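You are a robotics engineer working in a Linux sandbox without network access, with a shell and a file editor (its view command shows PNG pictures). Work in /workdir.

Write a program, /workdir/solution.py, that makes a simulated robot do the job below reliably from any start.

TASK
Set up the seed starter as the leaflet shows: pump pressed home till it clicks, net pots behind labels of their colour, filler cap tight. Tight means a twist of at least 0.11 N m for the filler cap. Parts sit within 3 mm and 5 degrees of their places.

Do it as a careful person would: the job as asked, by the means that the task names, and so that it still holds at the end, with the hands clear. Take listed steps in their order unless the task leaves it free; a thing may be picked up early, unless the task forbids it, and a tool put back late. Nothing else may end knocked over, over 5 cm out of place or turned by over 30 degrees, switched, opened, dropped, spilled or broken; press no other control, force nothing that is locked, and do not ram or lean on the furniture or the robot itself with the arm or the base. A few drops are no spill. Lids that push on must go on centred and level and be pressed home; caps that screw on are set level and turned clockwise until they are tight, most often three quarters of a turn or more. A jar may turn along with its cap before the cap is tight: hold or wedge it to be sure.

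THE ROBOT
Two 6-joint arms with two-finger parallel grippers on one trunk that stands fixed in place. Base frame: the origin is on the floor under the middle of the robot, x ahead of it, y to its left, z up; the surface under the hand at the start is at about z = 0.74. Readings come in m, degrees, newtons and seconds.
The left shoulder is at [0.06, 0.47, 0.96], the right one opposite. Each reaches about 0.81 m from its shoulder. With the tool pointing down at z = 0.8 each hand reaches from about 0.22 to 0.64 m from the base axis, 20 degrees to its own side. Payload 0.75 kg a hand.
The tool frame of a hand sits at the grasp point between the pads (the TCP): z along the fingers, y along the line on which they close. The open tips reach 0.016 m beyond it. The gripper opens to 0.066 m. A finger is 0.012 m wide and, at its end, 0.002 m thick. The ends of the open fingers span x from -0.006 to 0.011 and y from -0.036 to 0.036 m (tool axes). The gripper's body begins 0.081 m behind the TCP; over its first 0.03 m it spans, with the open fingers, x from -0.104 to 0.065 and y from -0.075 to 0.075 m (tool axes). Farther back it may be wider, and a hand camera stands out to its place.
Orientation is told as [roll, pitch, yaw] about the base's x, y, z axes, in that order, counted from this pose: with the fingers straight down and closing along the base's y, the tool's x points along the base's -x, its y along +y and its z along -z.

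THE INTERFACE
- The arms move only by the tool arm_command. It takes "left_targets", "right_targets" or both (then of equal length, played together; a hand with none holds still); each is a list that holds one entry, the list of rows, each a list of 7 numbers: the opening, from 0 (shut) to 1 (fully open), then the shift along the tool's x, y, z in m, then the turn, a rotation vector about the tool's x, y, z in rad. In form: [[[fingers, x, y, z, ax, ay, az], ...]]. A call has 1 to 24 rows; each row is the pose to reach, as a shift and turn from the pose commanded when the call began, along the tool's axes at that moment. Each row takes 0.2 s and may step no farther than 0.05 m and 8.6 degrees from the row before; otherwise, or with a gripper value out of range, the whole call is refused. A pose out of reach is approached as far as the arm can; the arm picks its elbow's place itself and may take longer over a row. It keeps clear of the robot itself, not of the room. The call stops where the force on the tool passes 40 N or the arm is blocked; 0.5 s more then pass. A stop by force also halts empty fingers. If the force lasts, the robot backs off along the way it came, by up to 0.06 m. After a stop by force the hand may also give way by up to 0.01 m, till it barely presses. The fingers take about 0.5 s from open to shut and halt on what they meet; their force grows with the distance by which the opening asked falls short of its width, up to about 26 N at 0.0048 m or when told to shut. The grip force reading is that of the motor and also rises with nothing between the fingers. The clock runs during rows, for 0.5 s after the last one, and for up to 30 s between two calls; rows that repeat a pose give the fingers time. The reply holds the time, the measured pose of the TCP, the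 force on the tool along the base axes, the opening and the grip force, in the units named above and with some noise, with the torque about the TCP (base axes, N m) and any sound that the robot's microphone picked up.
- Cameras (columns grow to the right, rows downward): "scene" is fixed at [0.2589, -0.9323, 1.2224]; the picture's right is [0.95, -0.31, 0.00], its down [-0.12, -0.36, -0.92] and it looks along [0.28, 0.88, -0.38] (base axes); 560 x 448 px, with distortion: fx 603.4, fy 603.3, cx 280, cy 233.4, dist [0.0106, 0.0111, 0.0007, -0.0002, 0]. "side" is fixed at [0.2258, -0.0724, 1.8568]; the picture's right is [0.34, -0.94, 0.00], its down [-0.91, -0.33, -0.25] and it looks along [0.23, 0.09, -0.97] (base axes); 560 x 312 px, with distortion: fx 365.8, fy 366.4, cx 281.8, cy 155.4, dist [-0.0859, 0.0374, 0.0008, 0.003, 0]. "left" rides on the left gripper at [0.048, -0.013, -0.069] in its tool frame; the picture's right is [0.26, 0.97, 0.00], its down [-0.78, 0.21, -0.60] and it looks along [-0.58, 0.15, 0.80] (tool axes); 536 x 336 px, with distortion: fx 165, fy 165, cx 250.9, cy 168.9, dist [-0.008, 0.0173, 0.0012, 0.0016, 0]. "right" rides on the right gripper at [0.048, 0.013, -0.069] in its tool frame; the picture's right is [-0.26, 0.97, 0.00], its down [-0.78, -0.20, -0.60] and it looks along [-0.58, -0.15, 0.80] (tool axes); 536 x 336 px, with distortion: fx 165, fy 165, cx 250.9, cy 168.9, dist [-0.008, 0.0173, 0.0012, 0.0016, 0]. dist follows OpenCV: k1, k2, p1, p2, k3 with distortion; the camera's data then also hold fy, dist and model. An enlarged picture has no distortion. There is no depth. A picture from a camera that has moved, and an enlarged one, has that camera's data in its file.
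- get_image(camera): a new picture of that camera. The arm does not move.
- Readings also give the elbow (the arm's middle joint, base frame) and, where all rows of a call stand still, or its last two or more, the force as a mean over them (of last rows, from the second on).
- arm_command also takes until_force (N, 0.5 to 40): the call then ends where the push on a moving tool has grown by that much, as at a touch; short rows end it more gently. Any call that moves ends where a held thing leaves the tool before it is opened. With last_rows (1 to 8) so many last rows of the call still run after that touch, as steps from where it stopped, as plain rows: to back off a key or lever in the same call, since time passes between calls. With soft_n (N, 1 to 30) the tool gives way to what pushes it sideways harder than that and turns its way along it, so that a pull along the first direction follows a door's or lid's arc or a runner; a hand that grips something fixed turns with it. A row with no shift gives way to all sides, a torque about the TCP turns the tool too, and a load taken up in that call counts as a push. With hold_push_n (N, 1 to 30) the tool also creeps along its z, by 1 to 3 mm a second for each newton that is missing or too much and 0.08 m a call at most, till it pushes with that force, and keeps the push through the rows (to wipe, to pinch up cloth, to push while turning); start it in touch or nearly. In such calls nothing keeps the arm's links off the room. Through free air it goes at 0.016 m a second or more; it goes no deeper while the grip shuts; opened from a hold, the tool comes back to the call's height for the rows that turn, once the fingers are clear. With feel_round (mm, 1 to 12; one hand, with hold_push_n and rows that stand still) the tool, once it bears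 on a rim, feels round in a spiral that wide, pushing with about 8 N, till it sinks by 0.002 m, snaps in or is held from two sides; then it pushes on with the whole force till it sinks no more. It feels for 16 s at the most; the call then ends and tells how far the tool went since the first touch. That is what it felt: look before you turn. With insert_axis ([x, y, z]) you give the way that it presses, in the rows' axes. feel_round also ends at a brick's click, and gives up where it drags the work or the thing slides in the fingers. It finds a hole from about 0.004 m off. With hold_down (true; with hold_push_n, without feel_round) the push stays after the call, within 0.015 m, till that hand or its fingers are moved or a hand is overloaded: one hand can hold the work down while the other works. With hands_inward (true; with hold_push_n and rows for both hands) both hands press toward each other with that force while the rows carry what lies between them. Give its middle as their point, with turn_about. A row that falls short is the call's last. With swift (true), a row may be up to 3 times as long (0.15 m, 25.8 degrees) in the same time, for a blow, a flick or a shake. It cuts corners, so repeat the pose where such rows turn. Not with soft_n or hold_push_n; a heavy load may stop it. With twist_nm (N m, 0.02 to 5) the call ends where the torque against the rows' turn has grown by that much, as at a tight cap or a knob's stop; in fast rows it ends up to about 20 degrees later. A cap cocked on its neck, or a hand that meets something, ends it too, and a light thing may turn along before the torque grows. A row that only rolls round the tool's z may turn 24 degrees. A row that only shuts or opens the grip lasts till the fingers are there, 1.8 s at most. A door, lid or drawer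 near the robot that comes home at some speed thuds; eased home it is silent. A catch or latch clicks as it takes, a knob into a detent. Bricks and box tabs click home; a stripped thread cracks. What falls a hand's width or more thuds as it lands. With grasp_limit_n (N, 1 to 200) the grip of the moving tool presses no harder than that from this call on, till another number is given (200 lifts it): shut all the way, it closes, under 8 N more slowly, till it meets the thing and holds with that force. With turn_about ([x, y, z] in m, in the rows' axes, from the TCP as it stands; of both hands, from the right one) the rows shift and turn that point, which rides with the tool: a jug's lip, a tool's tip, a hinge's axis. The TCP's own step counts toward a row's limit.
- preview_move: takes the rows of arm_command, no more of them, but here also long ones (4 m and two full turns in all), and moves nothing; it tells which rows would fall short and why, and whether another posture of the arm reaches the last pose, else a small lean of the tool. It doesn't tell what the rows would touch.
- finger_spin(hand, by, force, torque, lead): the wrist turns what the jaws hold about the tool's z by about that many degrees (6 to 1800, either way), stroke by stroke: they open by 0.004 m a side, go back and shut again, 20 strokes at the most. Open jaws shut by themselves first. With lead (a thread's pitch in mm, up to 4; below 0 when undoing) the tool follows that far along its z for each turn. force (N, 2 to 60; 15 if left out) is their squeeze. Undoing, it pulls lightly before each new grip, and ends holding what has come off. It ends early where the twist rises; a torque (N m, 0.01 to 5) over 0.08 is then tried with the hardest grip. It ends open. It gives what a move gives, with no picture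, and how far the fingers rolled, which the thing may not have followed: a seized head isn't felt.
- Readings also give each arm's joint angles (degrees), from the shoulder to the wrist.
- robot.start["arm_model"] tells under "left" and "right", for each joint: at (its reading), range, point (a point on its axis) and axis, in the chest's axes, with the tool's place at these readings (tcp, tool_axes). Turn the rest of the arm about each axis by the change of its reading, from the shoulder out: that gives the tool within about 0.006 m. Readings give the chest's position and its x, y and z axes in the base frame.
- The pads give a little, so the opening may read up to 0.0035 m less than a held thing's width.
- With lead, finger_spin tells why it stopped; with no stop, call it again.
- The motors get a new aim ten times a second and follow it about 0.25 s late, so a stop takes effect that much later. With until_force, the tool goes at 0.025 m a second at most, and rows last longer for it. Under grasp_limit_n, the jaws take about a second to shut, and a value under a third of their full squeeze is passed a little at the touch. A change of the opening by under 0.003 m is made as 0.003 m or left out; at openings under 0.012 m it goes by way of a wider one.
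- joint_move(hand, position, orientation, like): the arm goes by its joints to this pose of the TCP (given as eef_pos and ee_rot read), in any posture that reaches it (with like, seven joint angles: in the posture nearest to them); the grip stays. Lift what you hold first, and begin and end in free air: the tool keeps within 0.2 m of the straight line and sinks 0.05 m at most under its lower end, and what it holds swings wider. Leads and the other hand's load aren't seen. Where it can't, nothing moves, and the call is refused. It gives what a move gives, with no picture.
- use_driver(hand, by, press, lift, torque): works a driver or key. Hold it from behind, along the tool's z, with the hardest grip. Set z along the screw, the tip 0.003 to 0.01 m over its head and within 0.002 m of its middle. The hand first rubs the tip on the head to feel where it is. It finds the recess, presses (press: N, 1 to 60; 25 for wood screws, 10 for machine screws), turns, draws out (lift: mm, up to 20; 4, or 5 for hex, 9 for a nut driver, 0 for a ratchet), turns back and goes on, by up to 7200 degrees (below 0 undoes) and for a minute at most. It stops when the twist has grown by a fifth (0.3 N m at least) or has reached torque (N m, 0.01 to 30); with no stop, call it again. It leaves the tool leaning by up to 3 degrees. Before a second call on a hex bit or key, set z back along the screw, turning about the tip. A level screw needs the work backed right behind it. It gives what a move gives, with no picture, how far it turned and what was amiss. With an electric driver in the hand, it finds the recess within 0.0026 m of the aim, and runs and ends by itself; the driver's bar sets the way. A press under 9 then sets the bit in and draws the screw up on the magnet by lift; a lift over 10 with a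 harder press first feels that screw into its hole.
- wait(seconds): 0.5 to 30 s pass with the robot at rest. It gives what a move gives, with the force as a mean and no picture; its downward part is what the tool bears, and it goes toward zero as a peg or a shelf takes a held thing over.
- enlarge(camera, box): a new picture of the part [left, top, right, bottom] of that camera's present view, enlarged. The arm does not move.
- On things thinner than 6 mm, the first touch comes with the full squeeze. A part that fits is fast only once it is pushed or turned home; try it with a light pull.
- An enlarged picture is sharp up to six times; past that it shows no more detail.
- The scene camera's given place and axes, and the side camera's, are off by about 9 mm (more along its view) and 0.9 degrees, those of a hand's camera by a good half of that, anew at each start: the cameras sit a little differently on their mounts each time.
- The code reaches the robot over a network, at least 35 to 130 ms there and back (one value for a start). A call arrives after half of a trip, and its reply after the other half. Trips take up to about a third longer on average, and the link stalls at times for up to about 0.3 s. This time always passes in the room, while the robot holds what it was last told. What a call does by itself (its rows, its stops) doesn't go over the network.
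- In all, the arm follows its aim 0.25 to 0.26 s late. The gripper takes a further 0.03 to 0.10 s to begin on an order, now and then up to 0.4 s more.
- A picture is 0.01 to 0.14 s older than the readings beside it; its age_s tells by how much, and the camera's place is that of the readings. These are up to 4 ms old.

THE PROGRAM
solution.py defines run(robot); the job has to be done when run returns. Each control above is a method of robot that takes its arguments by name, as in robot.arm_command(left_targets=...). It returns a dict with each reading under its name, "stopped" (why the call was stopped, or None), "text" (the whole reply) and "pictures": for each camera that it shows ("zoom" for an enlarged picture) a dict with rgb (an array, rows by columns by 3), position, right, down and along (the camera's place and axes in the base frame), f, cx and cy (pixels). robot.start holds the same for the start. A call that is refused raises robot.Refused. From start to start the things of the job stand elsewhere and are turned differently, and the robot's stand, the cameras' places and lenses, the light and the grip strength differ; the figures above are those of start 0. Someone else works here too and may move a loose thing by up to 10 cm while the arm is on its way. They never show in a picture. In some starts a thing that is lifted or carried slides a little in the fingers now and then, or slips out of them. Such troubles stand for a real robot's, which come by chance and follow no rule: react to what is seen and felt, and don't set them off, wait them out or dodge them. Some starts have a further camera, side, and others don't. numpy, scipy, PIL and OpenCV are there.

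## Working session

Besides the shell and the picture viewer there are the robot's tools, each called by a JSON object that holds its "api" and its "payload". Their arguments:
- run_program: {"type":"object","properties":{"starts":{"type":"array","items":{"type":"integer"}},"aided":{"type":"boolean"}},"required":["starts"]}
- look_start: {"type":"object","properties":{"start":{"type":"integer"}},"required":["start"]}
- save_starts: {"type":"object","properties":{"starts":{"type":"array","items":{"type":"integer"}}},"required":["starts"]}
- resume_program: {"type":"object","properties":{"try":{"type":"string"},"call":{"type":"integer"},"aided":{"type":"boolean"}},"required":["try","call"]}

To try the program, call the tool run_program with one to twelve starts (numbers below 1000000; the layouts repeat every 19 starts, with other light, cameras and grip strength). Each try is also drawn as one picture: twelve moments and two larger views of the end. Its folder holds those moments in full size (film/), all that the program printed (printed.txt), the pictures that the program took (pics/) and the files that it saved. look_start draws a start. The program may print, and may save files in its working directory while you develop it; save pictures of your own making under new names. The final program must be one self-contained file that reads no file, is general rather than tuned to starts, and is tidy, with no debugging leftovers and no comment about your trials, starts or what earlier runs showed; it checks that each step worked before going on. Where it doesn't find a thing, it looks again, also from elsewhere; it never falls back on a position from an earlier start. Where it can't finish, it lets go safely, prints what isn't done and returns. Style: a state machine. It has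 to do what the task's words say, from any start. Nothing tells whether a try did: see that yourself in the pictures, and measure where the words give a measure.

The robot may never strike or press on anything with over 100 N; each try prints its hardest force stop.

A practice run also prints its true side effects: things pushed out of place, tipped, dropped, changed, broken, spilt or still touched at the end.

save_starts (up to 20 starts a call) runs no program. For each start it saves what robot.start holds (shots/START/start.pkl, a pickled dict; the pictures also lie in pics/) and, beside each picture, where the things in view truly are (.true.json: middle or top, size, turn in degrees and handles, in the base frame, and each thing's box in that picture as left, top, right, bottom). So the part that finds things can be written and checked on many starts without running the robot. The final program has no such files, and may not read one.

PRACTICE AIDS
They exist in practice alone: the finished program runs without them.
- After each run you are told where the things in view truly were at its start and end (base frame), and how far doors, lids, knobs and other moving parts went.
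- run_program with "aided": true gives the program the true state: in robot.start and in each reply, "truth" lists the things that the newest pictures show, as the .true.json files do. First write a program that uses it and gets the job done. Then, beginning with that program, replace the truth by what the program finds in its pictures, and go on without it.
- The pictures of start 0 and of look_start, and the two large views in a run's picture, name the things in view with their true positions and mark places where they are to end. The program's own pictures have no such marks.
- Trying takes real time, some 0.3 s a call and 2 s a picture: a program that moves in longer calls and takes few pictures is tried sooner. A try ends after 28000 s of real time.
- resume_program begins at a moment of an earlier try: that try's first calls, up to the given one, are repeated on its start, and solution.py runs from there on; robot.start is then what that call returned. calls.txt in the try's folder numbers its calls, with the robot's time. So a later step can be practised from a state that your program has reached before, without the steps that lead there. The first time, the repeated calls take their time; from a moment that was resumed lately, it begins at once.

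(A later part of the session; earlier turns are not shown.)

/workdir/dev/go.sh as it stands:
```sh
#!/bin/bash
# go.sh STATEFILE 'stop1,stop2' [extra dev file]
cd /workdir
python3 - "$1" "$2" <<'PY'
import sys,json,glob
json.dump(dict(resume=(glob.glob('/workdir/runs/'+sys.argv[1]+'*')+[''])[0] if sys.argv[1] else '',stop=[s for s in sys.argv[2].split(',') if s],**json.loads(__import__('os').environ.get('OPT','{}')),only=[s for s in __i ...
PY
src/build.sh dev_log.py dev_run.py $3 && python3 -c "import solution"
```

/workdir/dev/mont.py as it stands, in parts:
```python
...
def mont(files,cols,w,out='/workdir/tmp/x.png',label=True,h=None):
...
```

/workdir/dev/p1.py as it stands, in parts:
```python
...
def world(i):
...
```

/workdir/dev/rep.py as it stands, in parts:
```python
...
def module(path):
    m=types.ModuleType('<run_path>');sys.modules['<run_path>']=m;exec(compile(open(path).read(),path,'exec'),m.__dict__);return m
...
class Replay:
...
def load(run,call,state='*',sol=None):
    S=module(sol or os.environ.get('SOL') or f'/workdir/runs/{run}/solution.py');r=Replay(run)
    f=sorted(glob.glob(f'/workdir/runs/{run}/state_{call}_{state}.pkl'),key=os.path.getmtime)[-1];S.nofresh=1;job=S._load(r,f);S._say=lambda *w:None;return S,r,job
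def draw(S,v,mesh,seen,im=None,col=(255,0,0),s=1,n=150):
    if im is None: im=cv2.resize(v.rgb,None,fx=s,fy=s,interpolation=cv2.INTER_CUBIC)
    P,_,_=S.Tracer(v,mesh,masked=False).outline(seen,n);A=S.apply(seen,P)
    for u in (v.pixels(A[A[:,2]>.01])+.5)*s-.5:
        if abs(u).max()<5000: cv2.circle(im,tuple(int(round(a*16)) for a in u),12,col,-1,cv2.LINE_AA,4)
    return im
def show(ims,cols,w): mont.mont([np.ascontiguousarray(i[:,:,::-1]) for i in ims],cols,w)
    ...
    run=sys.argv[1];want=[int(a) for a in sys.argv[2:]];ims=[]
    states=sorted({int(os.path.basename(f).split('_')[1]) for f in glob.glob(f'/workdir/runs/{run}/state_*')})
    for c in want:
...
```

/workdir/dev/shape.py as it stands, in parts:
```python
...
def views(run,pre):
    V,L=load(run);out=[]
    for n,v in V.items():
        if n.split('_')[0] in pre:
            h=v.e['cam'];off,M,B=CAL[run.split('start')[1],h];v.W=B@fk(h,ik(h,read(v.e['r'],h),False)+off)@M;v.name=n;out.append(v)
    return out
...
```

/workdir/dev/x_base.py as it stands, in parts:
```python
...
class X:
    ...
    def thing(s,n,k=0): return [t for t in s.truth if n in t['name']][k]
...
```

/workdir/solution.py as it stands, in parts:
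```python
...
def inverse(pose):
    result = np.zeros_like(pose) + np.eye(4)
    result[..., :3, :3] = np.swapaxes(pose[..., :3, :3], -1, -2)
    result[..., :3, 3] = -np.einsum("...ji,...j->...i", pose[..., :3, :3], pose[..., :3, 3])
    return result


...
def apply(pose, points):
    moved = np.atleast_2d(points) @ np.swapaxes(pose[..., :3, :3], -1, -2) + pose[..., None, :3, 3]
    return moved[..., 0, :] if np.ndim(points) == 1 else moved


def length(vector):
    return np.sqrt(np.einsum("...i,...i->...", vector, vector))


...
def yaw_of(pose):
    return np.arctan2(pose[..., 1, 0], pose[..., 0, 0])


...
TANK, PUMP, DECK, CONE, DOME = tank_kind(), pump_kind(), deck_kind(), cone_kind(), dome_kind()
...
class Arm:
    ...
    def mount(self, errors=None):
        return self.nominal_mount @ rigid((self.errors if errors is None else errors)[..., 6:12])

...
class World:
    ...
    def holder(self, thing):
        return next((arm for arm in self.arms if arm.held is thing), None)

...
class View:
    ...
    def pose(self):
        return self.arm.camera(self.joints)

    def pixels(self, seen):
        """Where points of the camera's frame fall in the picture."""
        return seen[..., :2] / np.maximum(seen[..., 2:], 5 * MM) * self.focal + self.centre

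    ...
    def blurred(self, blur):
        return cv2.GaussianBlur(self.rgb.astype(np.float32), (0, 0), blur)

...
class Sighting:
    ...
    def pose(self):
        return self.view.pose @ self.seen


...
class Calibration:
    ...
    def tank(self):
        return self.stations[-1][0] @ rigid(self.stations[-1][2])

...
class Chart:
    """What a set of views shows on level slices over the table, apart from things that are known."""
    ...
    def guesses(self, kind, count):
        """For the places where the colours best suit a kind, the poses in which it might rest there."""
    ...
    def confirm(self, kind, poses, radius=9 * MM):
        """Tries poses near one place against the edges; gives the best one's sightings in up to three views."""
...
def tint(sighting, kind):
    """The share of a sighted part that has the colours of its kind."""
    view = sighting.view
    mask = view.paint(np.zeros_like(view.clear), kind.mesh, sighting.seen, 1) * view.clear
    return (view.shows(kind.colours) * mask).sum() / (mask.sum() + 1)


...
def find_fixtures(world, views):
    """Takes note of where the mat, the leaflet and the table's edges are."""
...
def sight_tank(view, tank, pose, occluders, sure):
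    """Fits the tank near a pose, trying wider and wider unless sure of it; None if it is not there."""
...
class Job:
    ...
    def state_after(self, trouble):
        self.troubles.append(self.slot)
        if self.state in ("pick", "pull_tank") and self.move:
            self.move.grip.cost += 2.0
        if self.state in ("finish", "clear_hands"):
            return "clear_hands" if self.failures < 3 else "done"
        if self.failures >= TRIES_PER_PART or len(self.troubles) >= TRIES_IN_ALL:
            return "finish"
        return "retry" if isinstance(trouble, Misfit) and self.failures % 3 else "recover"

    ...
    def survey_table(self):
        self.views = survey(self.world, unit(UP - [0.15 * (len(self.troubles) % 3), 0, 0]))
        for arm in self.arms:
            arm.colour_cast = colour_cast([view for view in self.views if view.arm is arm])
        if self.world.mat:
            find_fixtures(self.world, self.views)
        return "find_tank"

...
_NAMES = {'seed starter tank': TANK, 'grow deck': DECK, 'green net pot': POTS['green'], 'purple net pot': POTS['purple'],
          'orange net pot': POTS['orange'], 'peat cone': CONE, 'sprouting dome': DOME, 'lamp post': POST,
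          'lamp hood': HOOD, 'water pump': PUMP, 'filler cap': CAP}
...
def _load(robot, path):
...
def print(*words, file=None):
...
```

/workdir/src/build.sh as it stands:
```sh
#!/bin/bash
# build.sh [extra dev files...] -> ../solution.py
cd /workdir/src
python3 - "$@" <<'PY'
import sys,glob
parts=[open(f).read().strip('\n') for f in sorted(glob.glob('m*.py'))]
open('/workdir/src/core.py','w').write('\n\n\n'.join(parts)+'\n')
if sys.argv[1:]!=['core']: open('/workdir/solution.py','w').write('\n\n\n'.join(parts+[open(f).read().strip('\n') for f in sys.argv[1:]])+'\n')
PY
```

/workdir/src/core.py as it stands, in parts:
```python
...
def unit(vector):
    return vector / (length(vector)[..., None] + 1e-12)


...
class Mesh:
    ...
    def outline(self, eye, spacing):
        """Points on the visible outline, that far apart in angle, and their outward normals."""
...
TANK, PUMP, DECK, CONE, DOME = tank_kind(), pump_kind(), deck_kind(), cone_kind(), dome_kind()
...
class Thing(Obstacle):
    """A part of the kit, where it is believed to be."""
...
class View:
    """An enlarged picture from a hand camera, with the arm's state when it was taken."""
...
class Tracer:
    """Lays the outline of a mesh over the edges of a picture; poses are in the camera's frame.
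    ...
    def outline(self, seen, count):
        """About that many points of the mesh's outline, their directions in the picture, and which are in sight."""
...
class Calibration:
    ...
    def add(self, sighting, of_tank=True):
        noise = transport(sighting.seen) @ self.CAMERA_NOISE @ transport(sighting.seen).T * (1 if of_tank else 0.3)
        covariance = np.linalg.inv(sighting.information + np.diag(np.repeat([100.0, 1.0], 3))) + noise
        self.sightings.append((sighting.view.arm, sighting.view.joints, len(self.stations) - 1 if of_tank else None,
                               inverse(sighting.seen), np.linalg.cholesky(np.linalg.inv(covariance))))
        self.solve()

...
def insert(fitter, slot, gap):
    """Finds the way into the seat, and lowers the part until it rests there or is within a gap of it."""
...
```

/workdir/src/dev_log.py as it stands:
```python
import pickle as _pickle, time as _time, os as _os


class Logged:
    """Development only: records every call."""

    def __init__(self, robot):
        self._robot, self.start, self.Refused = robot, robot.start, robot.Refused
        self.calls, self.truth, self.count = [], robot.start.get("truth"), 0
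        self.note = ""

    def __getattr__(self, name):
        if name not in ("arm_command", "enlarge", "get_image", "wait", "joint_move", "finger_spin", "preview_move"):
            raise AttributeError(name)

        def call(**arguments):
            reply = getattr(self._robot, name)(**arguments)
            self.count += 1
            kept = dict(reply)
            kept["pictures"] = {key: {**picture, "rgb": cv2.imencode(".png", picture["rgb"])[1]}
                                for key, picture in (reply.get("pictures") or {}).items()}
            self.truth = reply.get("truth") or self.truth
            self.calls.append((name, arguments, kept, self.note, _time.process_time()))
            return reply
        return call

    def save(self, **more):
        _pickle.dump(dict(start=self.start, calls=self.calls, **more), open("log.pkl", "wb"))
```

```bash
cd /workdir; export OMP_NUM_THREADS=1 OPENBLAS_NUM_THREADS=1; OPT='{}' dev/go.sh '' '' ; grep -n "sight.*pump" runs/022_start44/trace.txt | cut -c1-120; cat > dev/w1.py <<'E'
import rep,numpy as np,cv2
S,r,job=rep.load('022_start41',99,'find_parts',sol='/workdir/solution.py')
P=np.array([.44,.378,.752]);ims=[]
for v in job.views:
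    u=v.pixels(S.apply(S.inverse(v.pose),P))
    im=v.blurred(.8);gx,gy=(cv2.Sobel(im,cv2.CV_32F,*w)/8 for w in((1,0),(0,1)));e=(gx**2+gy**2).sum(2)
    print(v.arm.side,v.rgb.shape,round(v.focal),u.round(),np.percentile(e,[10,25,50]).round(2))
    if 20<u[0]<v.rgb.shape[1]-20 and 20<u[1]<v.rgb.shape[0]-20:
        x,y=u.astype(int);ims.append(cv2.resize(cv2.getRectSubPix(v.rgb,(120,90),(float(x),float(y))),None,fx=4,fy=4,interpolation=cv2.INTER_CUBIC))
rep.show(ims,2,480)
E
cd dev; python3 w1.py
```

```text
{"resume": "", "stop": [], "only": []}
50:     sight #229 pump m0.71 s1.00 t0.93 [-1.  -0.8  0.7] [-0.2  0.1 -0.2]
51:     sight #236 pump m0.68 s0.67 t0.91 [-1.  -0.6 -1.4] [-0.8  1.  -1.1]
64:     sight #322 pump m0.44 s1.00 t0.88 [-0.3  0.2 -0.2] [ 0.1 -0.   4. ]
82:     sight #578 pump m0.44 s1.00 t0.89 [0.3 0.4 0.2] [-0.   0.4 -1.3]
94:     sight #736 pump m0.49 s1.00 t0.82 [0.7 0.2 0.3] [-0.2  0.6  1.9]
left (332, 536, 3) 370 [268. 332.] [0.61 1.17 2.41]
left (332, 536, 3) 320 [276. 182.] [0.7  1.42 3.22]
left (332, 536, 3) 320 [287. -23.] [0.78 1.63 3.84]
left (332, 536, 3) 322 [333. 368.] [0.73 1.48 3.34]
left (332, 536, 3) 368 [1336. -679.] [0.74 1.68 4.39]
left (332, 536, 3) 320 [787. -42.] [0.84 1.83 4.61]
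left (332, 536, 3) 320 [577. 191.] [0.76 1.56 3.63]
left (332, 536, 3) 320 [528. 323.] [0.66 1.27 2.73]
right (332, 536, 3) 370 [862. 315.] [0.27 0.56 1.27]
right (332, 536, 3) 320 [1041.  188.] [0.3  0.64 1.52]
right (332, 536, 3) 320 [1314.   -6.] [0.29 0.63 1.6 ]
right (332, 536, 3) 320 [-686.   29.] [0.35 0.79 2.09]
right (332, 536, 3) 368 [1234. -324.] [0.3  0.7  2.22]
right (332, 536, 3) 320 [804.  17.] [0.3  0.67 1.86]
right (332, 536, 3) 320 [757. 177.] [0.31 0.67 1.72]
right (332, 536, 3) 320 [694. 303.] [0.25 0.52 1.21]
```

View /workdir/tmp/x.png

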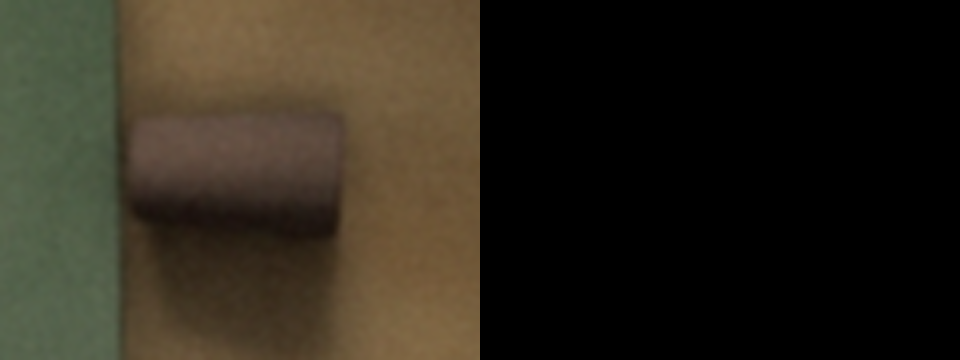

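```bash
cd /workdir/dev; export OMP_NUM_THREADS=1 OPENBLAS_NUM_THREADS=1; cat > w2.py <<'E'
import rep,numpy as np,cv2
S,r,job=rep.load('022_start41',99,'find_parts',sol='/workdir/solution.py')
w=job.world;S.find_fixtures(w,job.views);ch=S.Chart(w,job.views);P=np.array([.44,.378,.752]);ims=[]
print(w.mat.pose[:3,3],w.mat.solids[0][3:5],S.yaw_of(w.mat.pose)/S.DEG)
for poses in ch.guesses(S.CONE,9):
    c=S.apply(poses[0],S.CONE.mesh.centre)
    if S.length(c-P)<.04:
        s=ch.confirm(S.CONE,poses)
        print(c.round(3),len(poses),[(round(x.match,2),round(x.share,2),round(S.tint(x,S.CONE),2)) for x in s])
        for p in poses: print('   ',S.apply(p,S.CONE.mesh.centre).round(3).tolist(),p[:3,2])
        for x in s:
            v=x.view;print(S.apply(x.pose,S.CONE.mesh.centre).round(4).tolist(),x.pose[:3,2]);u=v.pixels(S.apply(S.inverse(v.pose),P))*4
            ims.append(cv2.getRectSubPix(rep.draw(S,v,S.CONE.mesh,x.seen,s=4),(480,360),(float(u[0]),float(u[1]))))
rep.show(ims,2,480)
E
python3 w2.py
```

```text
[ 0.54 -0.04  0.  ] [0.15 0.39] 0.0
[0.43 0.39 0.76] 22 [(np.float64(0.47), np.float32(1.0), np.float32(0.69)), (np.float64(0.53), np.float32(0.55), np.float32(0.62))]
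    [0.432, 0.388, 0.764] [0. 0. 1.]
    [0.425, 0.382, 0.752] [1.   0.   0.06]
    [0.428, 0.38, 0.752] [0.95 0.31 0.06]
    [0.435, 0.375, 0.752] [0.81 0.59 0.06]
    [0.435, 0.375, 0.752] [0.59 0.81 0.06]
    [0.435, 0.375, 0.752] [0.31 0.95 0.06]
    [0.435, 0.375, 0.752] [0.   1.   0.06]
    [0.435, 0.375, 0.752] [-0.31  0.95  0.06]
    [0.435, 0.375, 0.752] [-0.59  0.81  0.06]
    [0.438, 0.378, 0.752] [-0.81  0.59  0.06]
    [0.44, 0.38, 0.752] [-0.95  0.31  0.06]
    [0.445, 0.382, 0.752] [-1.    0.    0.06]
    [0.442, 0.385, 0.752] [-0.95 -0.31  0.06]
    [0.438, 0.375, 0.752] [-0.81 -0.59  0.06]
    [0.435, 0.375, 0.752] [-0.59 -0.81  0.06]
    [0.435, 0.375, 0.752] [-0.31 -0.95  0.06]
    [0.435, 0.375, 0.752] [-0.   -1.    0.06]
    [0.435, 0.375, 0.752] [ 0.31 -0.95  0.06]
    [0.435, 0.378, 0.752] [ 0.59 -0.81  0.06]
    [0.432, 0.382, 0.752] [ 0.81 -0.59  0.06]
    [0.43, 0.385, 0.752] [ 0.95 -0.31  0.06]
    [0.432, 0.388, 0.764] [ 0. -0. -1.]
[0.4312, 0.3772, 0.752] [-0.02  1.    0.06]
[0.4321, 0.3771, 0.7515] [-0.    1.    0.05]
[0.43 0.36 0.76] 22 [(np.float64(0.5), np.float32(1.0), np.float32(0.69)), (np.float64(0.3), np.float32(0.46), np.float32(0.71)), (np.float64(0.54), np.float32(0.55), np.float32(0.61))]
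    [0.432, 0.365, 0.764] [0. 0. 1.]
    [0.425, 0.365, 0.752] [1.   0.   0.06]
    [0.43, 0.365, 0.753] [0.95 0.31 0.03]
    [0.433, 0.365, 0.755] [ 0.81  0.59 -0.08]
    [0.433, 0.365, 0.756] [ 0.58  0.8  -0.15]
    [0.435, 0.365, 0.756] [ 0.3   0.94 -0.14]
    [0.435, 0.365, 0.756] [ 0.    0.99 -0.15]
    [0.437, 0.365, 0.756] [-0.3   0.94 -0.14]
    [0.437, 0.365, 0.756] [-0.58  0.8  -0.15]
    [0.437, 0.365, 0.755] [-0.81  0.59 -0.08]
    [0.443, 0.365, 0.753] [-0.95  0.31  0.03]
    [0.442, 0.365, 0.752] [-1.    0.    0.06]
    [0.438, 0.365, 0.753] [-0.95 -0.31  0.06]
    [0.432, 0.365, 0.755] [-0.8  -0.59  0.13]
    [0.435, 0.365, 0.756] [-0.58 -0.79  0.19]
    [0.435, 0.365, 0.757] [-0.32 -0.93  0.21]
    [0.435, 0.365, 0.757] [-0.   -0.97  0.24]
    [0.437, 0.365, 0.757] [ 0.32 -0.93  0.21]
    [0.435, 0.365, 0.756] [ 0.58 -0.79  0.19]
    [0.438, 0.365, 0.755] [ 0.8  -0.59  0.13]
    [0.435, 0.365, 0.753] [ 0.95 -0.31  0.06]
    [0.432, 0.365, 0.764] [ 0. -0. -1.]
[0.431, 0.3748, 0.7574] [-0.1  -0.97  0.23]
[0.4308, 0.3727, 0.7548] [-0.01 -0.97  0.24]
[0.4303, 0.3737, 0.7561] [ 0.01 -0.98  0.21]
[0.43 0.39 0.76] 22 [(np.float64(0.47), np.float32(1.0), np.float32(0.69)), (np.float64(0.53), np.float32(0.55), np.float32(0.62))]
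    [0.432, 0.388, 0.764] [0. 0. 1.]
    [0.425, 0.385, 0.752] [1.   0.   0.06]
    [0.435, 0.385, 0.752] [0.95 0.31 0.06]
    [0.438, 0.385, 0.752] [0.81 0.59 0.06]
    [0.438, 0.385, 0.752] [0.59 0.81 0.06]
    [0.438, 0.385, 0.752] [0.31 0.95 0.06]
    [0.435, 0.385, 0.752] [0.   1.   0.06]
    [0.435, 0.385, 0.752] [-0.31  0.95  0.06]
    [0.435, 0.385, 0.752] [-0.59  0.81  0.06]
    [0.432, 0.385, 0.752] [-0.81  0.59  0.06]
    [0.44, 0.385, 0.752] [-0.95  0.31  0.06]
    [0.445, 0.385, 0.752] [-1.    0.    0.06]
    [0.442, 0.385, 0.752] [-0.95 -0.31  0.06]
    [0.438, 0.385, 0.752] [-0.81 -0.59  0.06]
    [0.438, 0.385, 0.752] [-0.59 -0.81  0.06]
    [0.438, 0.385, 0.752] [-0.31 -0.95  0.06]
    [0.435, 0.385, 0.752] [-0.   -1.    0.06]
    [0.435, 0.385, 0.752] [ 0.31 -0.95  0.06]
    [0.432, 0.385, 0.752] [ 0.59 -0.81  0.06]
    [0.432, 0.385, 0.752] [ 0.81 -0.59  0.06]
    [0.43, 0.385, 0.752] [ 0.95 -0.31  0.06]
    [0.432, 0.388, 0.764] [ 0. -0. -1.]
[0.4312, 0.3772, 0.752] [-0.02  1.    0.06]
[0.4321, 0.3771, 0.7515] [-0.    1.    0.05]
[0.44 0.37 0.76] 22 [(np.float64(0.47), np.float32(1.0), np.float32(0.68)), (np.float64(0.46), np.float32(0.5), np.float32(0.7))]
    [0.44, 0.368, 0.764] [0. 0. 1.]
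    [0.44, 0.368, 0.752] [1.   0.   0.06]
    [0.44, 0.372, 0.752] [0.95 0.31 0.06]
    [0.44, 0.373, 0.752] [0.81 0.59 0.06]
    [0.44, 0.372, 0.753] [0.59 0.81 0.02]
    [0.44, 0.372, 0.753] [0.31 0.95 0.07]
    [0.44, 0.372, 0.752] [0.   1.   0.06]
    [0.44, 0.372, 0.753] [-0.31  0.95  0.07]
    [0.44, 0.372, 0.753] [-0.59  0.81  0.02]
    [0.44, 0.372, 0.752] [-0.81  0.59  0.06]
    [0.442, 0.372, 0.752] [-0.95  0.31  0.06]
    [0.445, 0.368, 0.752] [-1.    0.    0.06]
    [0.44, 0.372, 0.752] [-0.95 -0.31  0.06]
    [0.44, 0.372, 0.752] [-0.81 -0.59  0.06]
    [0.44, 0.373, 0.753] [-0.59 -0.81 -0.  ]
    [0.44, 0.372, 0.754] [-0.31 -0.95 -0.07]
    [0.44, 0.372, 0.752] [-0.   -1.    0.06]
    [0.44, 0.372, 0.754] [ 0.31 -0.95 -0.07]
    [0.44, 0.373, 0.753] [ 0.59 -0.81 -0.  ]
    [0.44, 0.372, 0.752] [ 0.81 -0.59  0.06]
    [0.44, 0.37, 0.752] [ 0.95 -0.31  0.06]
    [0.44, 0.368, 0.764] [ 0. -0. -1.]
[0.431, 0.3772, 0.752] [-0.01  1.    0.06]
[0.4318, 0.3775, 0.7511] [0.   1.   0.06]
```

View /workdir/tmp/x.png

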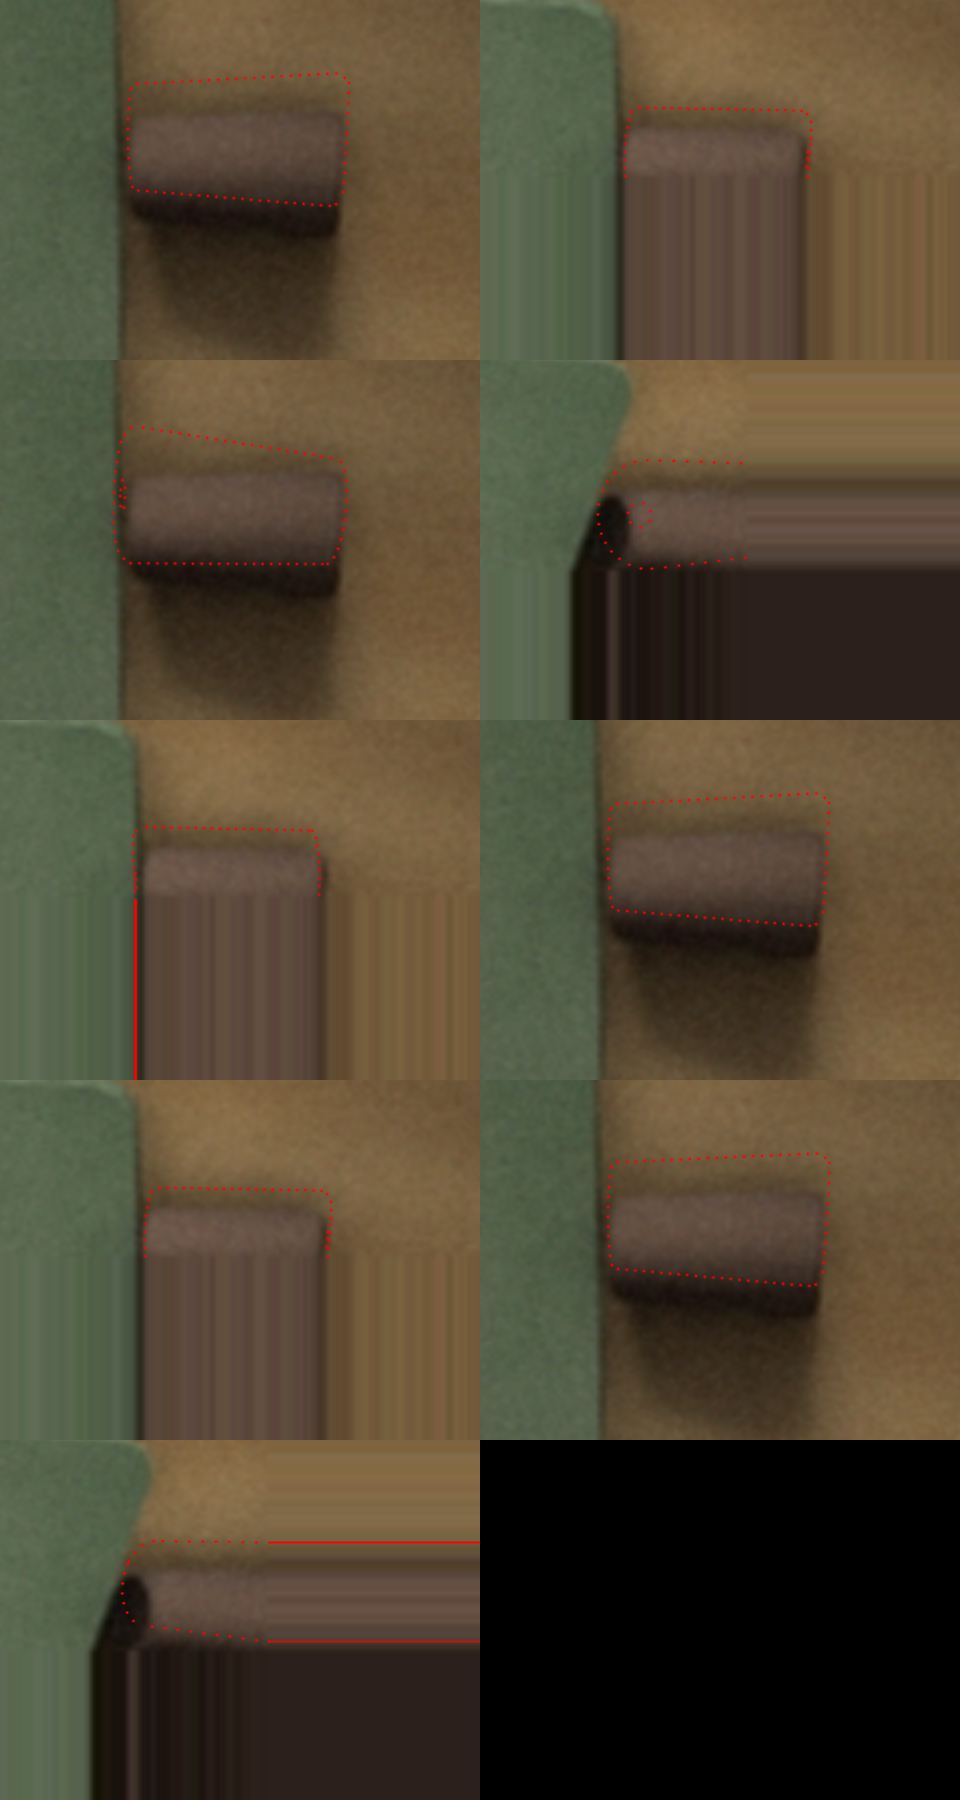

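```bash
cd /workdir/dev; export OMP_NUM_THREADS=1 OPENBLAS_NUM_THREADS=1; mkdir -p ../tmp/set; cat > cap.py <<'E'
"""cap.py RUN... : captures the inputs of every sight()/sight_tank() call of a run -> tmp/set/RUN.pkl"""
import rep,sys,glob,os,pickle,numpy as np,cv2
cv2.setNumThreads(1)
for run in sys.argv[1:]:
    S=rep.module(f'/workdir/runs/{run}/solution.py');r=rep.Replay(run);S._say=lambda *w:None;out=[];views={};now={}
    names={id(k):k.name for k in S._NAMES.values()}
    def keep(v):
        k=id(v)
        if k not in views: views[k]=(v,dict(png=cv2.imencode('.png',v.rgb)[1],focal=v.focal,centre=v.centre,width=v.width,cast=v.arm.colour_cast,call=r.count))
        return dict(view=views[k][1],camera=v.pose,mount=v.arm.mount(),state=now['state'])
    old=S._sight
    def sight(world,view,thing,cov,radius=0.0,pose=None):
        f=old(world,view,thing,cov,radius,pose)
        out.append(dict(keep(view),fn='sight',kind=thing.kind.name,own=thing.pose.copy(),pose=(thing.pose if pose is None else pose).copy(),cov=cov,radius=radius,held=bool(world.holder(thing)),
            others=[(o.kind.name,o.pose.copy(),o in thing.riders) for o in world.others(thing)],got=(f.pose,f.match,f.share)))
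        return f
    S._sight=sight
    oldt=S.sight_tank
    def st(view,tank,pose,occ,sure):
        f=oldt(view,tank,pose,occ,sure)
        out.append(dict(keep(view),fn='tank',kind='tank',own=tank.pose.copy() if tank else None,pose=pose.copy(),sure=sure,others=[(o.kind.name,o.pose.copy(),False) for o in occ if not(tank and o in tank.riders)]+[(o.kind.name,o.pose.copy(),True) for o in (tank.riders if tank else [])],got=(f.pose,f.match,f.share) if f else None))
        return f
    S.sight_tank=st
    for f in sorted(glob.glob(f'/workdir/runs/{run}/state_*'),key=os.path.getmtime):
        state=os.path.basename(f)[:-4].split('_',2)[2]
        if state not in('pick','carry','fit','secure','check','inspect','find_tank','pull_tank'): continue
        job=S._load(r,f);now['state']=state
        try: getattr(job,state)()
        except Exception as e:
            if not isinstance(e,S.Trouble): print(run,os.path.basename(f),repr(e)[:80])
    pickle.dump(out,open(f'/workdir/tmp/set/{run}.pkl','wb'));print(run,len(out))
E
(python3 cap.py 022_start41 022_start43 022_start44 022_start48 021_start26 021_start19 021_start22 > ../tmp/o1 2>&1 &) ; python3 cap.py 022_start50 022_start51 022_start54 022_start55 021_start27 021_start32 021_start33 2>&1 | tail; sleep 20; cat ../tmp/o1; du -sh ../tmp/set
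```

```text
Shell command timed out.
Tool interaction exceeded 880.0 seconds.
```

```bash

```

```text
(no output)
```

```bash
cd /workdir; ps aux | grep -E 'python|cap.py' | grep -v grep | head; free -m; ls -la tmp/set; cat tmp/o1 | tail
```

```text
               total        used        free      shared  buff/cache   available
Mem:            3984         282        3789          13          74        3702
Swap:              0           0           0
total 223264
drwxr-xr-x 2 agent agent     4096 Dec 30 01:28 .
drwxr-xr-x 3 agent agent     4096 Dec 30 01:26 ..
-rw-r--r-- 1 agent agent 10981449 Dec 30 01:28 021_start19.pkl
-rw-r--r-- 1 agent agent 20207930 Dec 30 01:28 021_start26.pkl
-rw-r--r-- 1 agent agent 14907174 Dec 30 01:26 022_start41.pkl
-rw-r--r-- 1 agent agent 25096853 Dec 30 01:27 022_start43.pkl
-rw-r--r-- 1 agent agent 15534153 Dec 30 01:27 022_start44.pkl
-rw-r--r-- 1 agent agent 30435575 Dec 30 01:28 022_start48.pkl
-rw-r--r-- 1 agent agent 29078104 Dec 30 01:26 022_start50.pkl
-rw-r--r-- 1 agent agent 25703850 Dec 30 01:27 022_start51.pkl
-rw-r--r-- 1 agent agent 31293213 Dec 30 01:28 022_start54.pkl
-rw-r--r-- 1 agent agent 25347027 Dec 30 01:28 022_start55.pkl
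```

```bash
cd /workdir/dev
cat > L <<'E'
#!/bin/bash
export OMP_NUM_THREADS=1 OPENBLAS_NUM_THREADS=1; ulimit -v 1900000; exec timeout ${T:-500} python3 "$@"
E
chmod +x L; cat > ev.py <<'E'
"""helpers: rebuild captured sight() calls for src/core.py"""
import sys,glob,pickle,types,os,numpy as np,cv2
sys.path.insert(0,'/workdir/src');sys.path.insert(0,'/workdir/dev')
import core as C,mont
cv2.setNumThreads(1);np.set_printoptions(precision=2,suppress=True,linewidth=190)
KINDS={k.name:k for k in [C.TANK,*C.KIT]}
class Arm:
    held=None;joints=None;side='x'
    def __init__(s,e): s.e=e;s.width=e['view']['width'];s.colour_cast=e['view']['cast']
    def mount(s): return s.e['mount']
    def camera(s,j=None): return s.e['camera']
def view(e):
    d=e['view'];return C.View(Arm(e),dict(rgb=cv2.imdecode(d['png'],1),f=d['focal'],cx=d['centre'][0]+.5,cy=d['centre'][1]+.5))
def scene(e):
    t=C.Thing(KINDS[e['kind']],e['own'] if e['own'] is not None else e['pose']);o=[C.Thing(KINDS[k],p) for k,p,_ in e['others']]
    t.riders=[a for a,(_,_,r) in zip(o,e['others']) if r];return t,o,types.SimpleNamespace(others=lambda t:o)
def redo(e,v=None,pose=None):
    v=v or view(e);t,o,w=scene(e);pose=e['pose'] if pose is None else pose
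    if e['fn']=='tank': return C.sight_tank(v,t,pose,o,e['sure'])
    return C.sight(w,v,t,e['cov'],e['radius'],pose)
def entries(pat='*'):
    for f in sorted(glob.glob(f'/workdir/tmp/set/{pat}.pkl')):
        for e in pickle.load(open(f,'rb')): e['run']=os.path.basename(f)[:-4];yield e
def show(ims,cols,w): mont.mont([np.ascontiguousarray(i[:,:,::-1]) for i in ims],cols,w)
def draw(v,mesh,seen,im=None,col=(255,0,0),s=1,n=150):
    if im is None: im=cv2.resize(v.rgb,None,fx=s,fy=s,interpolation=cv2.INTER_CUBIC)
    P,_,_=C.Tracer(v,mesh,masked=False).outline(seen,n);A=C.apply(seen,P)
    for u in (v.pixels(A[A[:,2]>.01])+.5)*s-.5:
        if abs(u).max()<5000: cv2.circle(im,tuple(int(round(a*16)) for a in u),12,col,-1,cv2.LINE_AA,4)
    return im
E
../src/build.sh core; cat > w3.py <<'E'
from ev import *
import collections
D=collections.defaultdict(list);N=collections.defaultdict(list)
for e in entries():
    if e['got'] and e['fn']=='sight' and e['state']!='inspect': D[e['kind'].split()[-1],e['state'],e['held']].append(e['got'][1])
    if e['state']=='pick' and not e.get('held'):
        v=view(e);im=v.blurred(.8);gx,gy=(cv2.Sobel(im,cv2.CV_32F,*w)/8 for w in((1,0),(0,1)));en=(gx**2+gy**2).sum(2);lum=im.mean(2)
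        N[e['run'],e['mount'][1,3]>0].append([np.median(en[m]) if m.sum()>500 else np.nan for m in (lum<30,(lum>30)&(lum<70),(lum>70)&(lum<120),lum>120)])
for k in sorted(D): print(k,len(D[k]),np.percentile(D[k],[0,10,50,100]))
for k in N: print(k,np.nanmedian(N[k],0))
E
./L w3.py 2>&1 | grep -v -i warn
```

```text
('cap', 'carry', True) 11 [0.71 0.73 0.8  0.82]
('cap', 'check', False) 39 [0.   0.   0.81 0.85]
('cap', 'pick', False) 11 [0.56 0.62 0.76 0.8 ]
('cap', 'pick', True) 11 [0.53 0.6  0.77 0.82]
('cone', 'carry', True) 26 [0.73 0.78 0.87 0.95]
('cone', 'check', False) 63 [0.55 0.82 0.88 0.93]
('cone', 'pick', False) 26 [0.78 0.8  0.85 0.93]
('cone', 'pick', True) 26 [0.66 0.76 0.83 0.91]
('deck', 'carry', True) 34 [0.68 0.71 0.78 0.85]
('deck', 'check', False) 14 [0.75 0.76 0.82 0.91]
('deck', 'pick', False) 19 [0.04 0.79 0.87 0.95]
('deck', 'pick', True) 18 [0.76 0.77 0.83 0.9 ]
('dome', 'carry', True) 30 [0.72 0.76 0.87 0.95]
('dome', 'check', False) 39 [0.78 0.87 0.92 0.95]
('dome', 'pick', False) 31 [0.01 0.87 0.94 0.97]
('dome', 'pick', True) 30 [0.75 0.84 0.94 0.96]
('hood', 'carry', True) 24 [0.53 0.58 0.7  0.92]
('hood', 'check', False) 13 [0.75 0.75 0.78 0.82]
('hood', 'pick', False) 10 [0.77 0.77 0.81 0.91]
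('hood', 'pick', True) 10 [0.65 0.73 0.79 0.91]
('post', 'carry', True) 21 [0.56 0.67 0.77 0.87]
('post', 'check', False) 13 [0.63 0.65 0.77 0.82]
('post', 'fit', False) 7 [0.68 0.69 0.76 0.84]
('post', 'pick', False) 7 [0.59 0.62 0.67 0.76]
('post', 'pick', True) 7 [0.56 0.61 0.7  0.75]
('pot', 'carry', True) 24 [0.58 0.71 0.8  0.89]
('pot', 'check', False) 52 [0.78 0.84 0.92 0.96]
('pot', 'pick', False) 24 [0.72 0.78 0.9  0.94]
('pot', 'pick', True) 24 [0.53 0.71 0.82 0.94]
('pump', 'carry', True) 18 [0.54 0.64 0.81 0.87]
('pump', 'check', False) 16 [0.58 0.64 0.74 0.79]
('pump', 'pick', False) 22 [0.44 0.5  0.67 0.85]
('pump', 'pick', True) 30 [0.09 0.28 0.57 0.84]
('tank', 'fit', False) 214 [0.75 0.84 0.9  0.96]
('tank', 'pull_tank', False) 20 [0.83 0.89 0.91 0.96]
('021_start19', np.True_) [3.14 2.04 1.48 5.51]
('021_start19', np.False_) [ 2.24  2.15  1.51 10.76]
('021_start26', np.True_) [0.7  0.94 0.82 1.72]
('021_start26', np.False_) [1.2  1.13 0.87 6.78]
('022_start41', np.False_) [ 3.27  2.85  2.64 43.88]
('022_start41', np.True_) [1.38 1.   0.79 1.  ]
('022_start43', np.False_) [ 1.3   1.62  0.85 31.56]
('022_start43', np.True_) [1.5  1.28 0.87 1.82]
('022_start44', np.False_) [2.16 1.41 1.5  6.58]
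('022_start44', np.True_) [0.34 0.39 1.86 1.47]
('022_start48', np.False_) [ 2.37  2.37  2.09 14.48]
('022_start48', np.True_) [2.13 1.33 0.96 1.75]
('022_start50', np.False_) [3.18 3.09 2.08 2.33]
('022_start50', np.True_) [2.56 2.62 2.35 3.01]
('022_start51', np.False_) [ 0.7   0.78  0.49 35.68]
('022_start51', np.True_) [0.26 1.3  0.7  1.28]
('022_start54', np.False_) [ 3.76  4.28  3.12 12.87]
('022_start54', np.True_) [1.09 0.99 0.88 1.6 ]
('022_start55', np.True_) [0.53 0.91 0.73 1.56]
('022_start55', np.False_) [0.71 0.68 0.53 5.43]
```

```bash
cd /workdir/dev; cat > w4.py <<'E'
from ev import *
es=[e for e in entries() if e['kind']=='pump' and e['fn']=='sight' and e['state'] in('pick','check') and e['got'][2]>.5]
es.sort(key=lambda e:e['got'][1]);ims=[];seen=set()
for e in es:
    k=(e['run'],e['held'],e['state'])
    if k in seen: continue
    seen.add(k)
    v=view(e);s=C.inverse(v.pose)@e['got'][0];u=v.pixels(C.apply(s,C.PUMP.mesh.centre))
    im=np.uint8(255*(v.rgb/255.)**.55);im=draw(v,C.PUMP.mesh,s,im,n=90);im=cv2.getRectSubPix(im,(260,260),tuple(map(float,u)));cv2.putText(im,'%s %d %.2f'%(e['run'][-2:],e['view']['call'],e['got'][1]),(3,14),0,.5,(255,255,0),1);ims.append(im)
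    if len(ims)==8: break
show(ims,4,300)
E
./L w4.py
```

```text
(no output)
```

View /workdir/tmp/x.png

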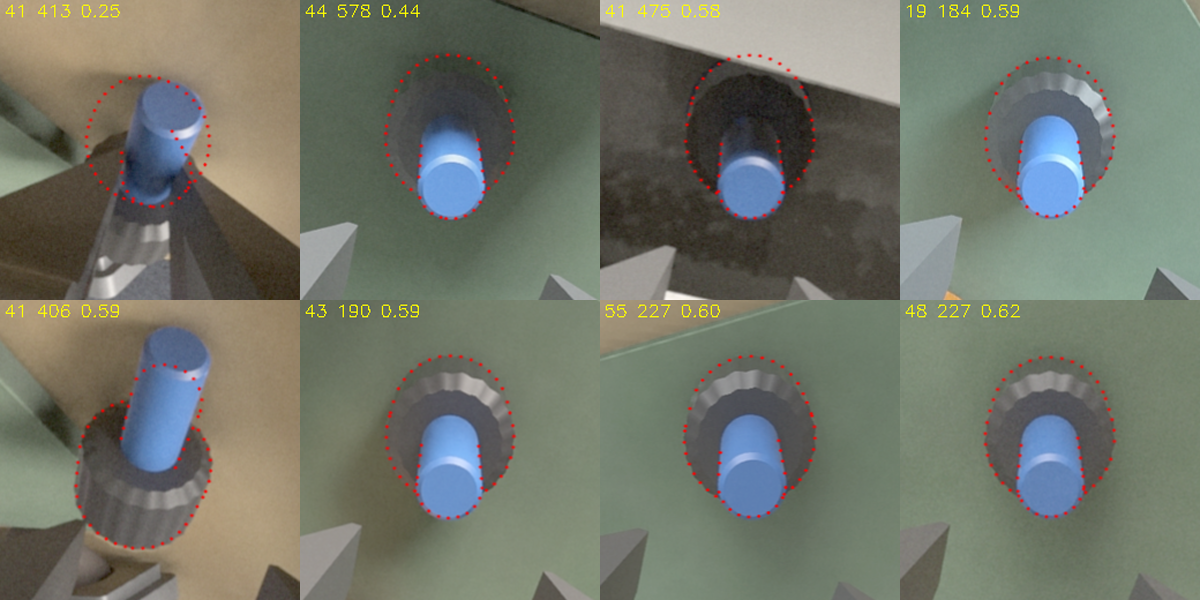

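```bash
cd /workdir/dev; cat > w5.py <<'E'
from ev import *
import collections
N=collections.defaultdict(list)
for e in entries():
    if e['state']=='pick' and not e.get('held'):
        v=view(e);row=[]
        for b in (.8,1.8,4):
            im=v.blurred(b);h=C.unit(im+8);G=[cv2.Sobel(im,cv2.CV_32F,*w)/8 for w in((1,0),(0,1))]
            par=sum((g*h).sum(2)**2 for g in G);tot=sum((g*g).sum(2) for g in G);row+=[np.percentile(par,35),np.percentile(tot-par,35)]
        N[e['run'][-2:],int(e['mount'][1,3]>0)].append(row)
np.set_printoptions(precision=3)
for k in N: print(k,np.nanmedian(N[k],0))
E
./L w5.py 2>&1 | grep -v -i warn; grep -n -A12 "^#40[0-9] .*pick" ../runs/022_start41/trace.txt | cut -c1-130 | head -30
```

```text
('19', 1) [0.946 0.136 0.319 0.025 0.282 0.008]
('19', 0) [0.812 0.164 0.182 0.026 0.076 0.004]
('26', 1) [0.445 0.082 0.151 0.014 0.1   0.003]
('26', 0) [0.46  0.099 0.121 0.016 0.06  0.003]
('41', 0) [1.333 0.26  0.302 0.038 0.126 0.005]
('41', 1) [0.393 0.081 0.127 0.014 0.079 0.003]
('43', 0) [0.454 0.093 0.111 0.016 0.046 0.003]
('43', 1) [0.481 0.103 0.134 0.017 0.083 0.003]
('44', 0) [0.779 0.144 0.186 0.021 0.071 0.002]
('44', 1) [0.252 0.048 0.095 0.009 0.063 0.002]
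('48', 0) [1.065 0.238 0.206 0.034 0.062 0.004]
('48', 1) [0.522 0.112 0.13  0.018 0.068 0.003]
('50', 0) [1.118 0.237 0.231 0.035 0.092 0.005]
('50', 1) [1.108 0.23  0.303 0.037 0.189 0.006]
('51', 0) [0.261 0.051 0.092 0.01  0.06  0.003]
('51', 1) [0.372 0.042 0.232 0.01  0.208 0.004]
('54', 0) [1.66  0.356 0.352 0.05  0.1   0.005]
('54', 1) [0.463 0.101 0.111 0.016 0.058 0.002]
('55', 1) [0.406 0.065 0.168 0.012 0.118 0.003]
('55', 0) [0.283 0.055 0.1   0.01  0.062 0.002]
58:#402 t682 pick pump left lean 45 w13 cost 13.1
59-     sight #406 pump m0.59 s0.95 t0.92 [ 1.6 -6.3  1.2] [ 0.4 -0.2  0.4]
60-     sight #413 pump m0.09 s0.27 t1.00 [0.6 0.7 1.4] [-0.6  0.5  0.7]
61-     sight #413 pump m0.39 s0.62 t0.83 [ 0.8  1.7 -9.6] [-0.7  0.4  0.8]
62-     sight #413 pump m0.34 s0.79 t0.65 [  0.3   1.2 -13.5] [ 0.7 -0.2  1. ]
63-     sight #413 pump m0.71 s0.43 t0.99 [ 0.6  1.5 -5.4] [ 0.3 -0.4  1. ]
64-     sight #413 pump m0.25 s0.58 t0.69 [ 0.7  0.8 -7. ] [ 0.9 -0.2  0.7]
65-     sight #413 pump m0.55 s0.35 t1.00 [ 0.1 -0.4 -1.4] [ 2.3 -1.  -0.4]
66-     sight #413 pump m0.35 s0.48 t0.77 [ 3.2  5.6 -0.1] [-2.1  2.4  0.8]
67-     sight #413 pump m0.48 s0.34 t1.00 [-0.7 -1.8  0.5] [-4.5  3.  -0.3]
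68-     sight #413 pump m0.28 s0.52 t0.78 [3.5 4.6 6.6] [-2.6  0.5 -0.3]
69-     sight #413 pump m0.36 s0.35 t1.00 [-1.4 -1.6  1. ] [ 7.8 -4.  -0.2]
70-     sight #413 pump m0.25 s0.62 t0.73 [5.3 5.  8. ] [-2.2 -0.2 -0.1]
```

```bash
cd /workdir/dev; sed -n '40,58p;71,100p' ../runs/022_start41/trace.txt | cut -c1-130 | grep -v 'sight #413'; ./L -c "
import pickle
L=pickle.load(open('/workdir/runs/022_start41/log.pkl','rb'))
for i in (380,386,390,405,412,420,430,440):
  for j in range(i,i+8):
    t=[t for t in L['calls'][j][2].get('truth') or [] if 'pump' in t['name']]
    if t: print(j+1,L['calls'][j][3],t[0]['centre'],t[0]['yaw'],t[0]['tilt']);break
"
```

```text
#345 t574 clear_way dome 
#345 t574 pull_tank  
     sight #349 tank m0.91 s0.57 t0.97 [-0.5 -0.   0.4] [ 0.1  0.1 -0. ]
     sight #349 tank m0.91 s0.57 t0.97 [-0.3 -0.   0.3] [ 0.1  0.  -0. ]
#381 t647 read_labels  
#381 t647 next_part  
#381 t647 plan pump 
#381 t647 pick pump left lean 0 w13 cost 23.6
     sight #384 pump m0.62 s1.00 t0.94 [-1.8  1.1  2.1] [-0.8 -1.8  0.2]
     sight #391 pump m0.65 s0.66 t0.95 [-0.5  0.2 -0.5] [ 0.4  0.7 -0. ]
     grasp True [ 0.6 -0.1  0.6] [-0.   0.8  0. ] w 11.4
#392 t665 plan pump 
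#392 t665 carry pump left lean 0 w13 cost 23.0
     sight #395 pump m0.81 s0.65 t0.78 [-0.1 -0.   1.1] [ 2.3 -1.7 -0.2]
     grasp True [-0.  -0.1 -0.8] [-0.3  2.8  0.3] w 11.4
#395 t673 put_down pump 
     lower to -0.5  -> [ 0.4 -0.8  1.5] [0.6, -3.1, 0.7]  
#402 t682 plan pump 
#402 t682 pick pump left lean 45 w13 cost 13.1
     grasp True [2.8 0.1 4.9] [ -0.7 -15.4  -0.8] w 11.4
#414 t703 plan pump 
#414 t703 carry pump left lean 29 w13 cost 23.1
     sight #417 pump m0.81 s0.43 t0.99 [-0.1  0.  -0. ] [-0.1  0.1  0.2]
     grasp True [0.  0.1 0. ] [-0.2  0.1 -0.1] w 11.4
#417 t708 put_down pump 
     lower to -0.5  -> [ 0.4 -1.2  0.5] [1.8, -3.2, -1.9]  
#423 t717 plan pump 
#423 t717 pick pump left lean 45 w13 cost 13.1
     sight #426 pump m0.77 s0.98 t0.90 [ 2.2 -2.4 -0.1] [-0.4  0.1  0.2]
     sight #432 pump m0.69 s0.34 t0.98 [0.2 0.1 0.1] [ 0.1 -0.1 -0.2]
     grasp True [-0.2 -0.1  0. ] [ 0.2 -0.1  0.1] w 11.4
#433 t730 plan pump 
#433 t730 carry pump left lean 45 w13 cost 11.5
     sight #437 pump m0.85 s0.32 t0.92 [-0.2  0.1 -0.2] [0.5 0.1 0.1]
     grasp True [-0.   0.2  0.3] [-0.3 -0.3 -0.4] w 11.4
#437 t738 put_down pump 
     lower to -0.5  -> [ 2.7 -5.2  5.3] [-2.1, -0.5, 15.2]  
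#444 t747 plan pump 
#444 t747 pick pump left lean 0 w13 cost 1.2
     sight #447 pump m0.84 s1.00 t0.84 [ 5.5 -0.1 -0.5] [-0.2 -0.5  1.3]
     sight #453 pump m0.82 s0.51 t0.81 [ 0.2 -0.   0.3] [ 0.   0.7 -0.1]
     grasp True [-0.3  0.  -0.3] [0.1 0.7 0.1] w 11.7
#454 t760 plan pump 
#454 t760 carry pump left lean 0 w13 cost 1.0
     sight #458 pump m0.84 s0.50 t1.00 [-1.  -0.2  1.5] [ 0.2 -1.   0.3]
     grasp True [ 1.  -0.3 -1.5] [-0.2 -1.  -0.3] w 11.7
#458 t767 fit pump 
     sight #459 tank m0.90 s0.62 t0.92 [ 0.8 -0.5 -0.1] [-0.1  0.2 -0. ]
381 pull_tank [0.418, 0.141, 0.763] 48.0 90
387 pick pump [0.418, 0.141, 0.763] 48.0 90
391 pick pump [0.417, 0.141, 0.763] -54.0 90
406 pick pump [0.363, 0.273, 0.752] -84.0 106
413 pick pump [0.363, 0.273, 0.752] -81.0 106
421 put_down pump [0.364, 0.276, 0.755] -30.0 90
431 pick pump [0.364, 0.276, 0.755] -30.0 90
441 put_down pump [0.368, 0.279, 0.77] 28.0 1
```

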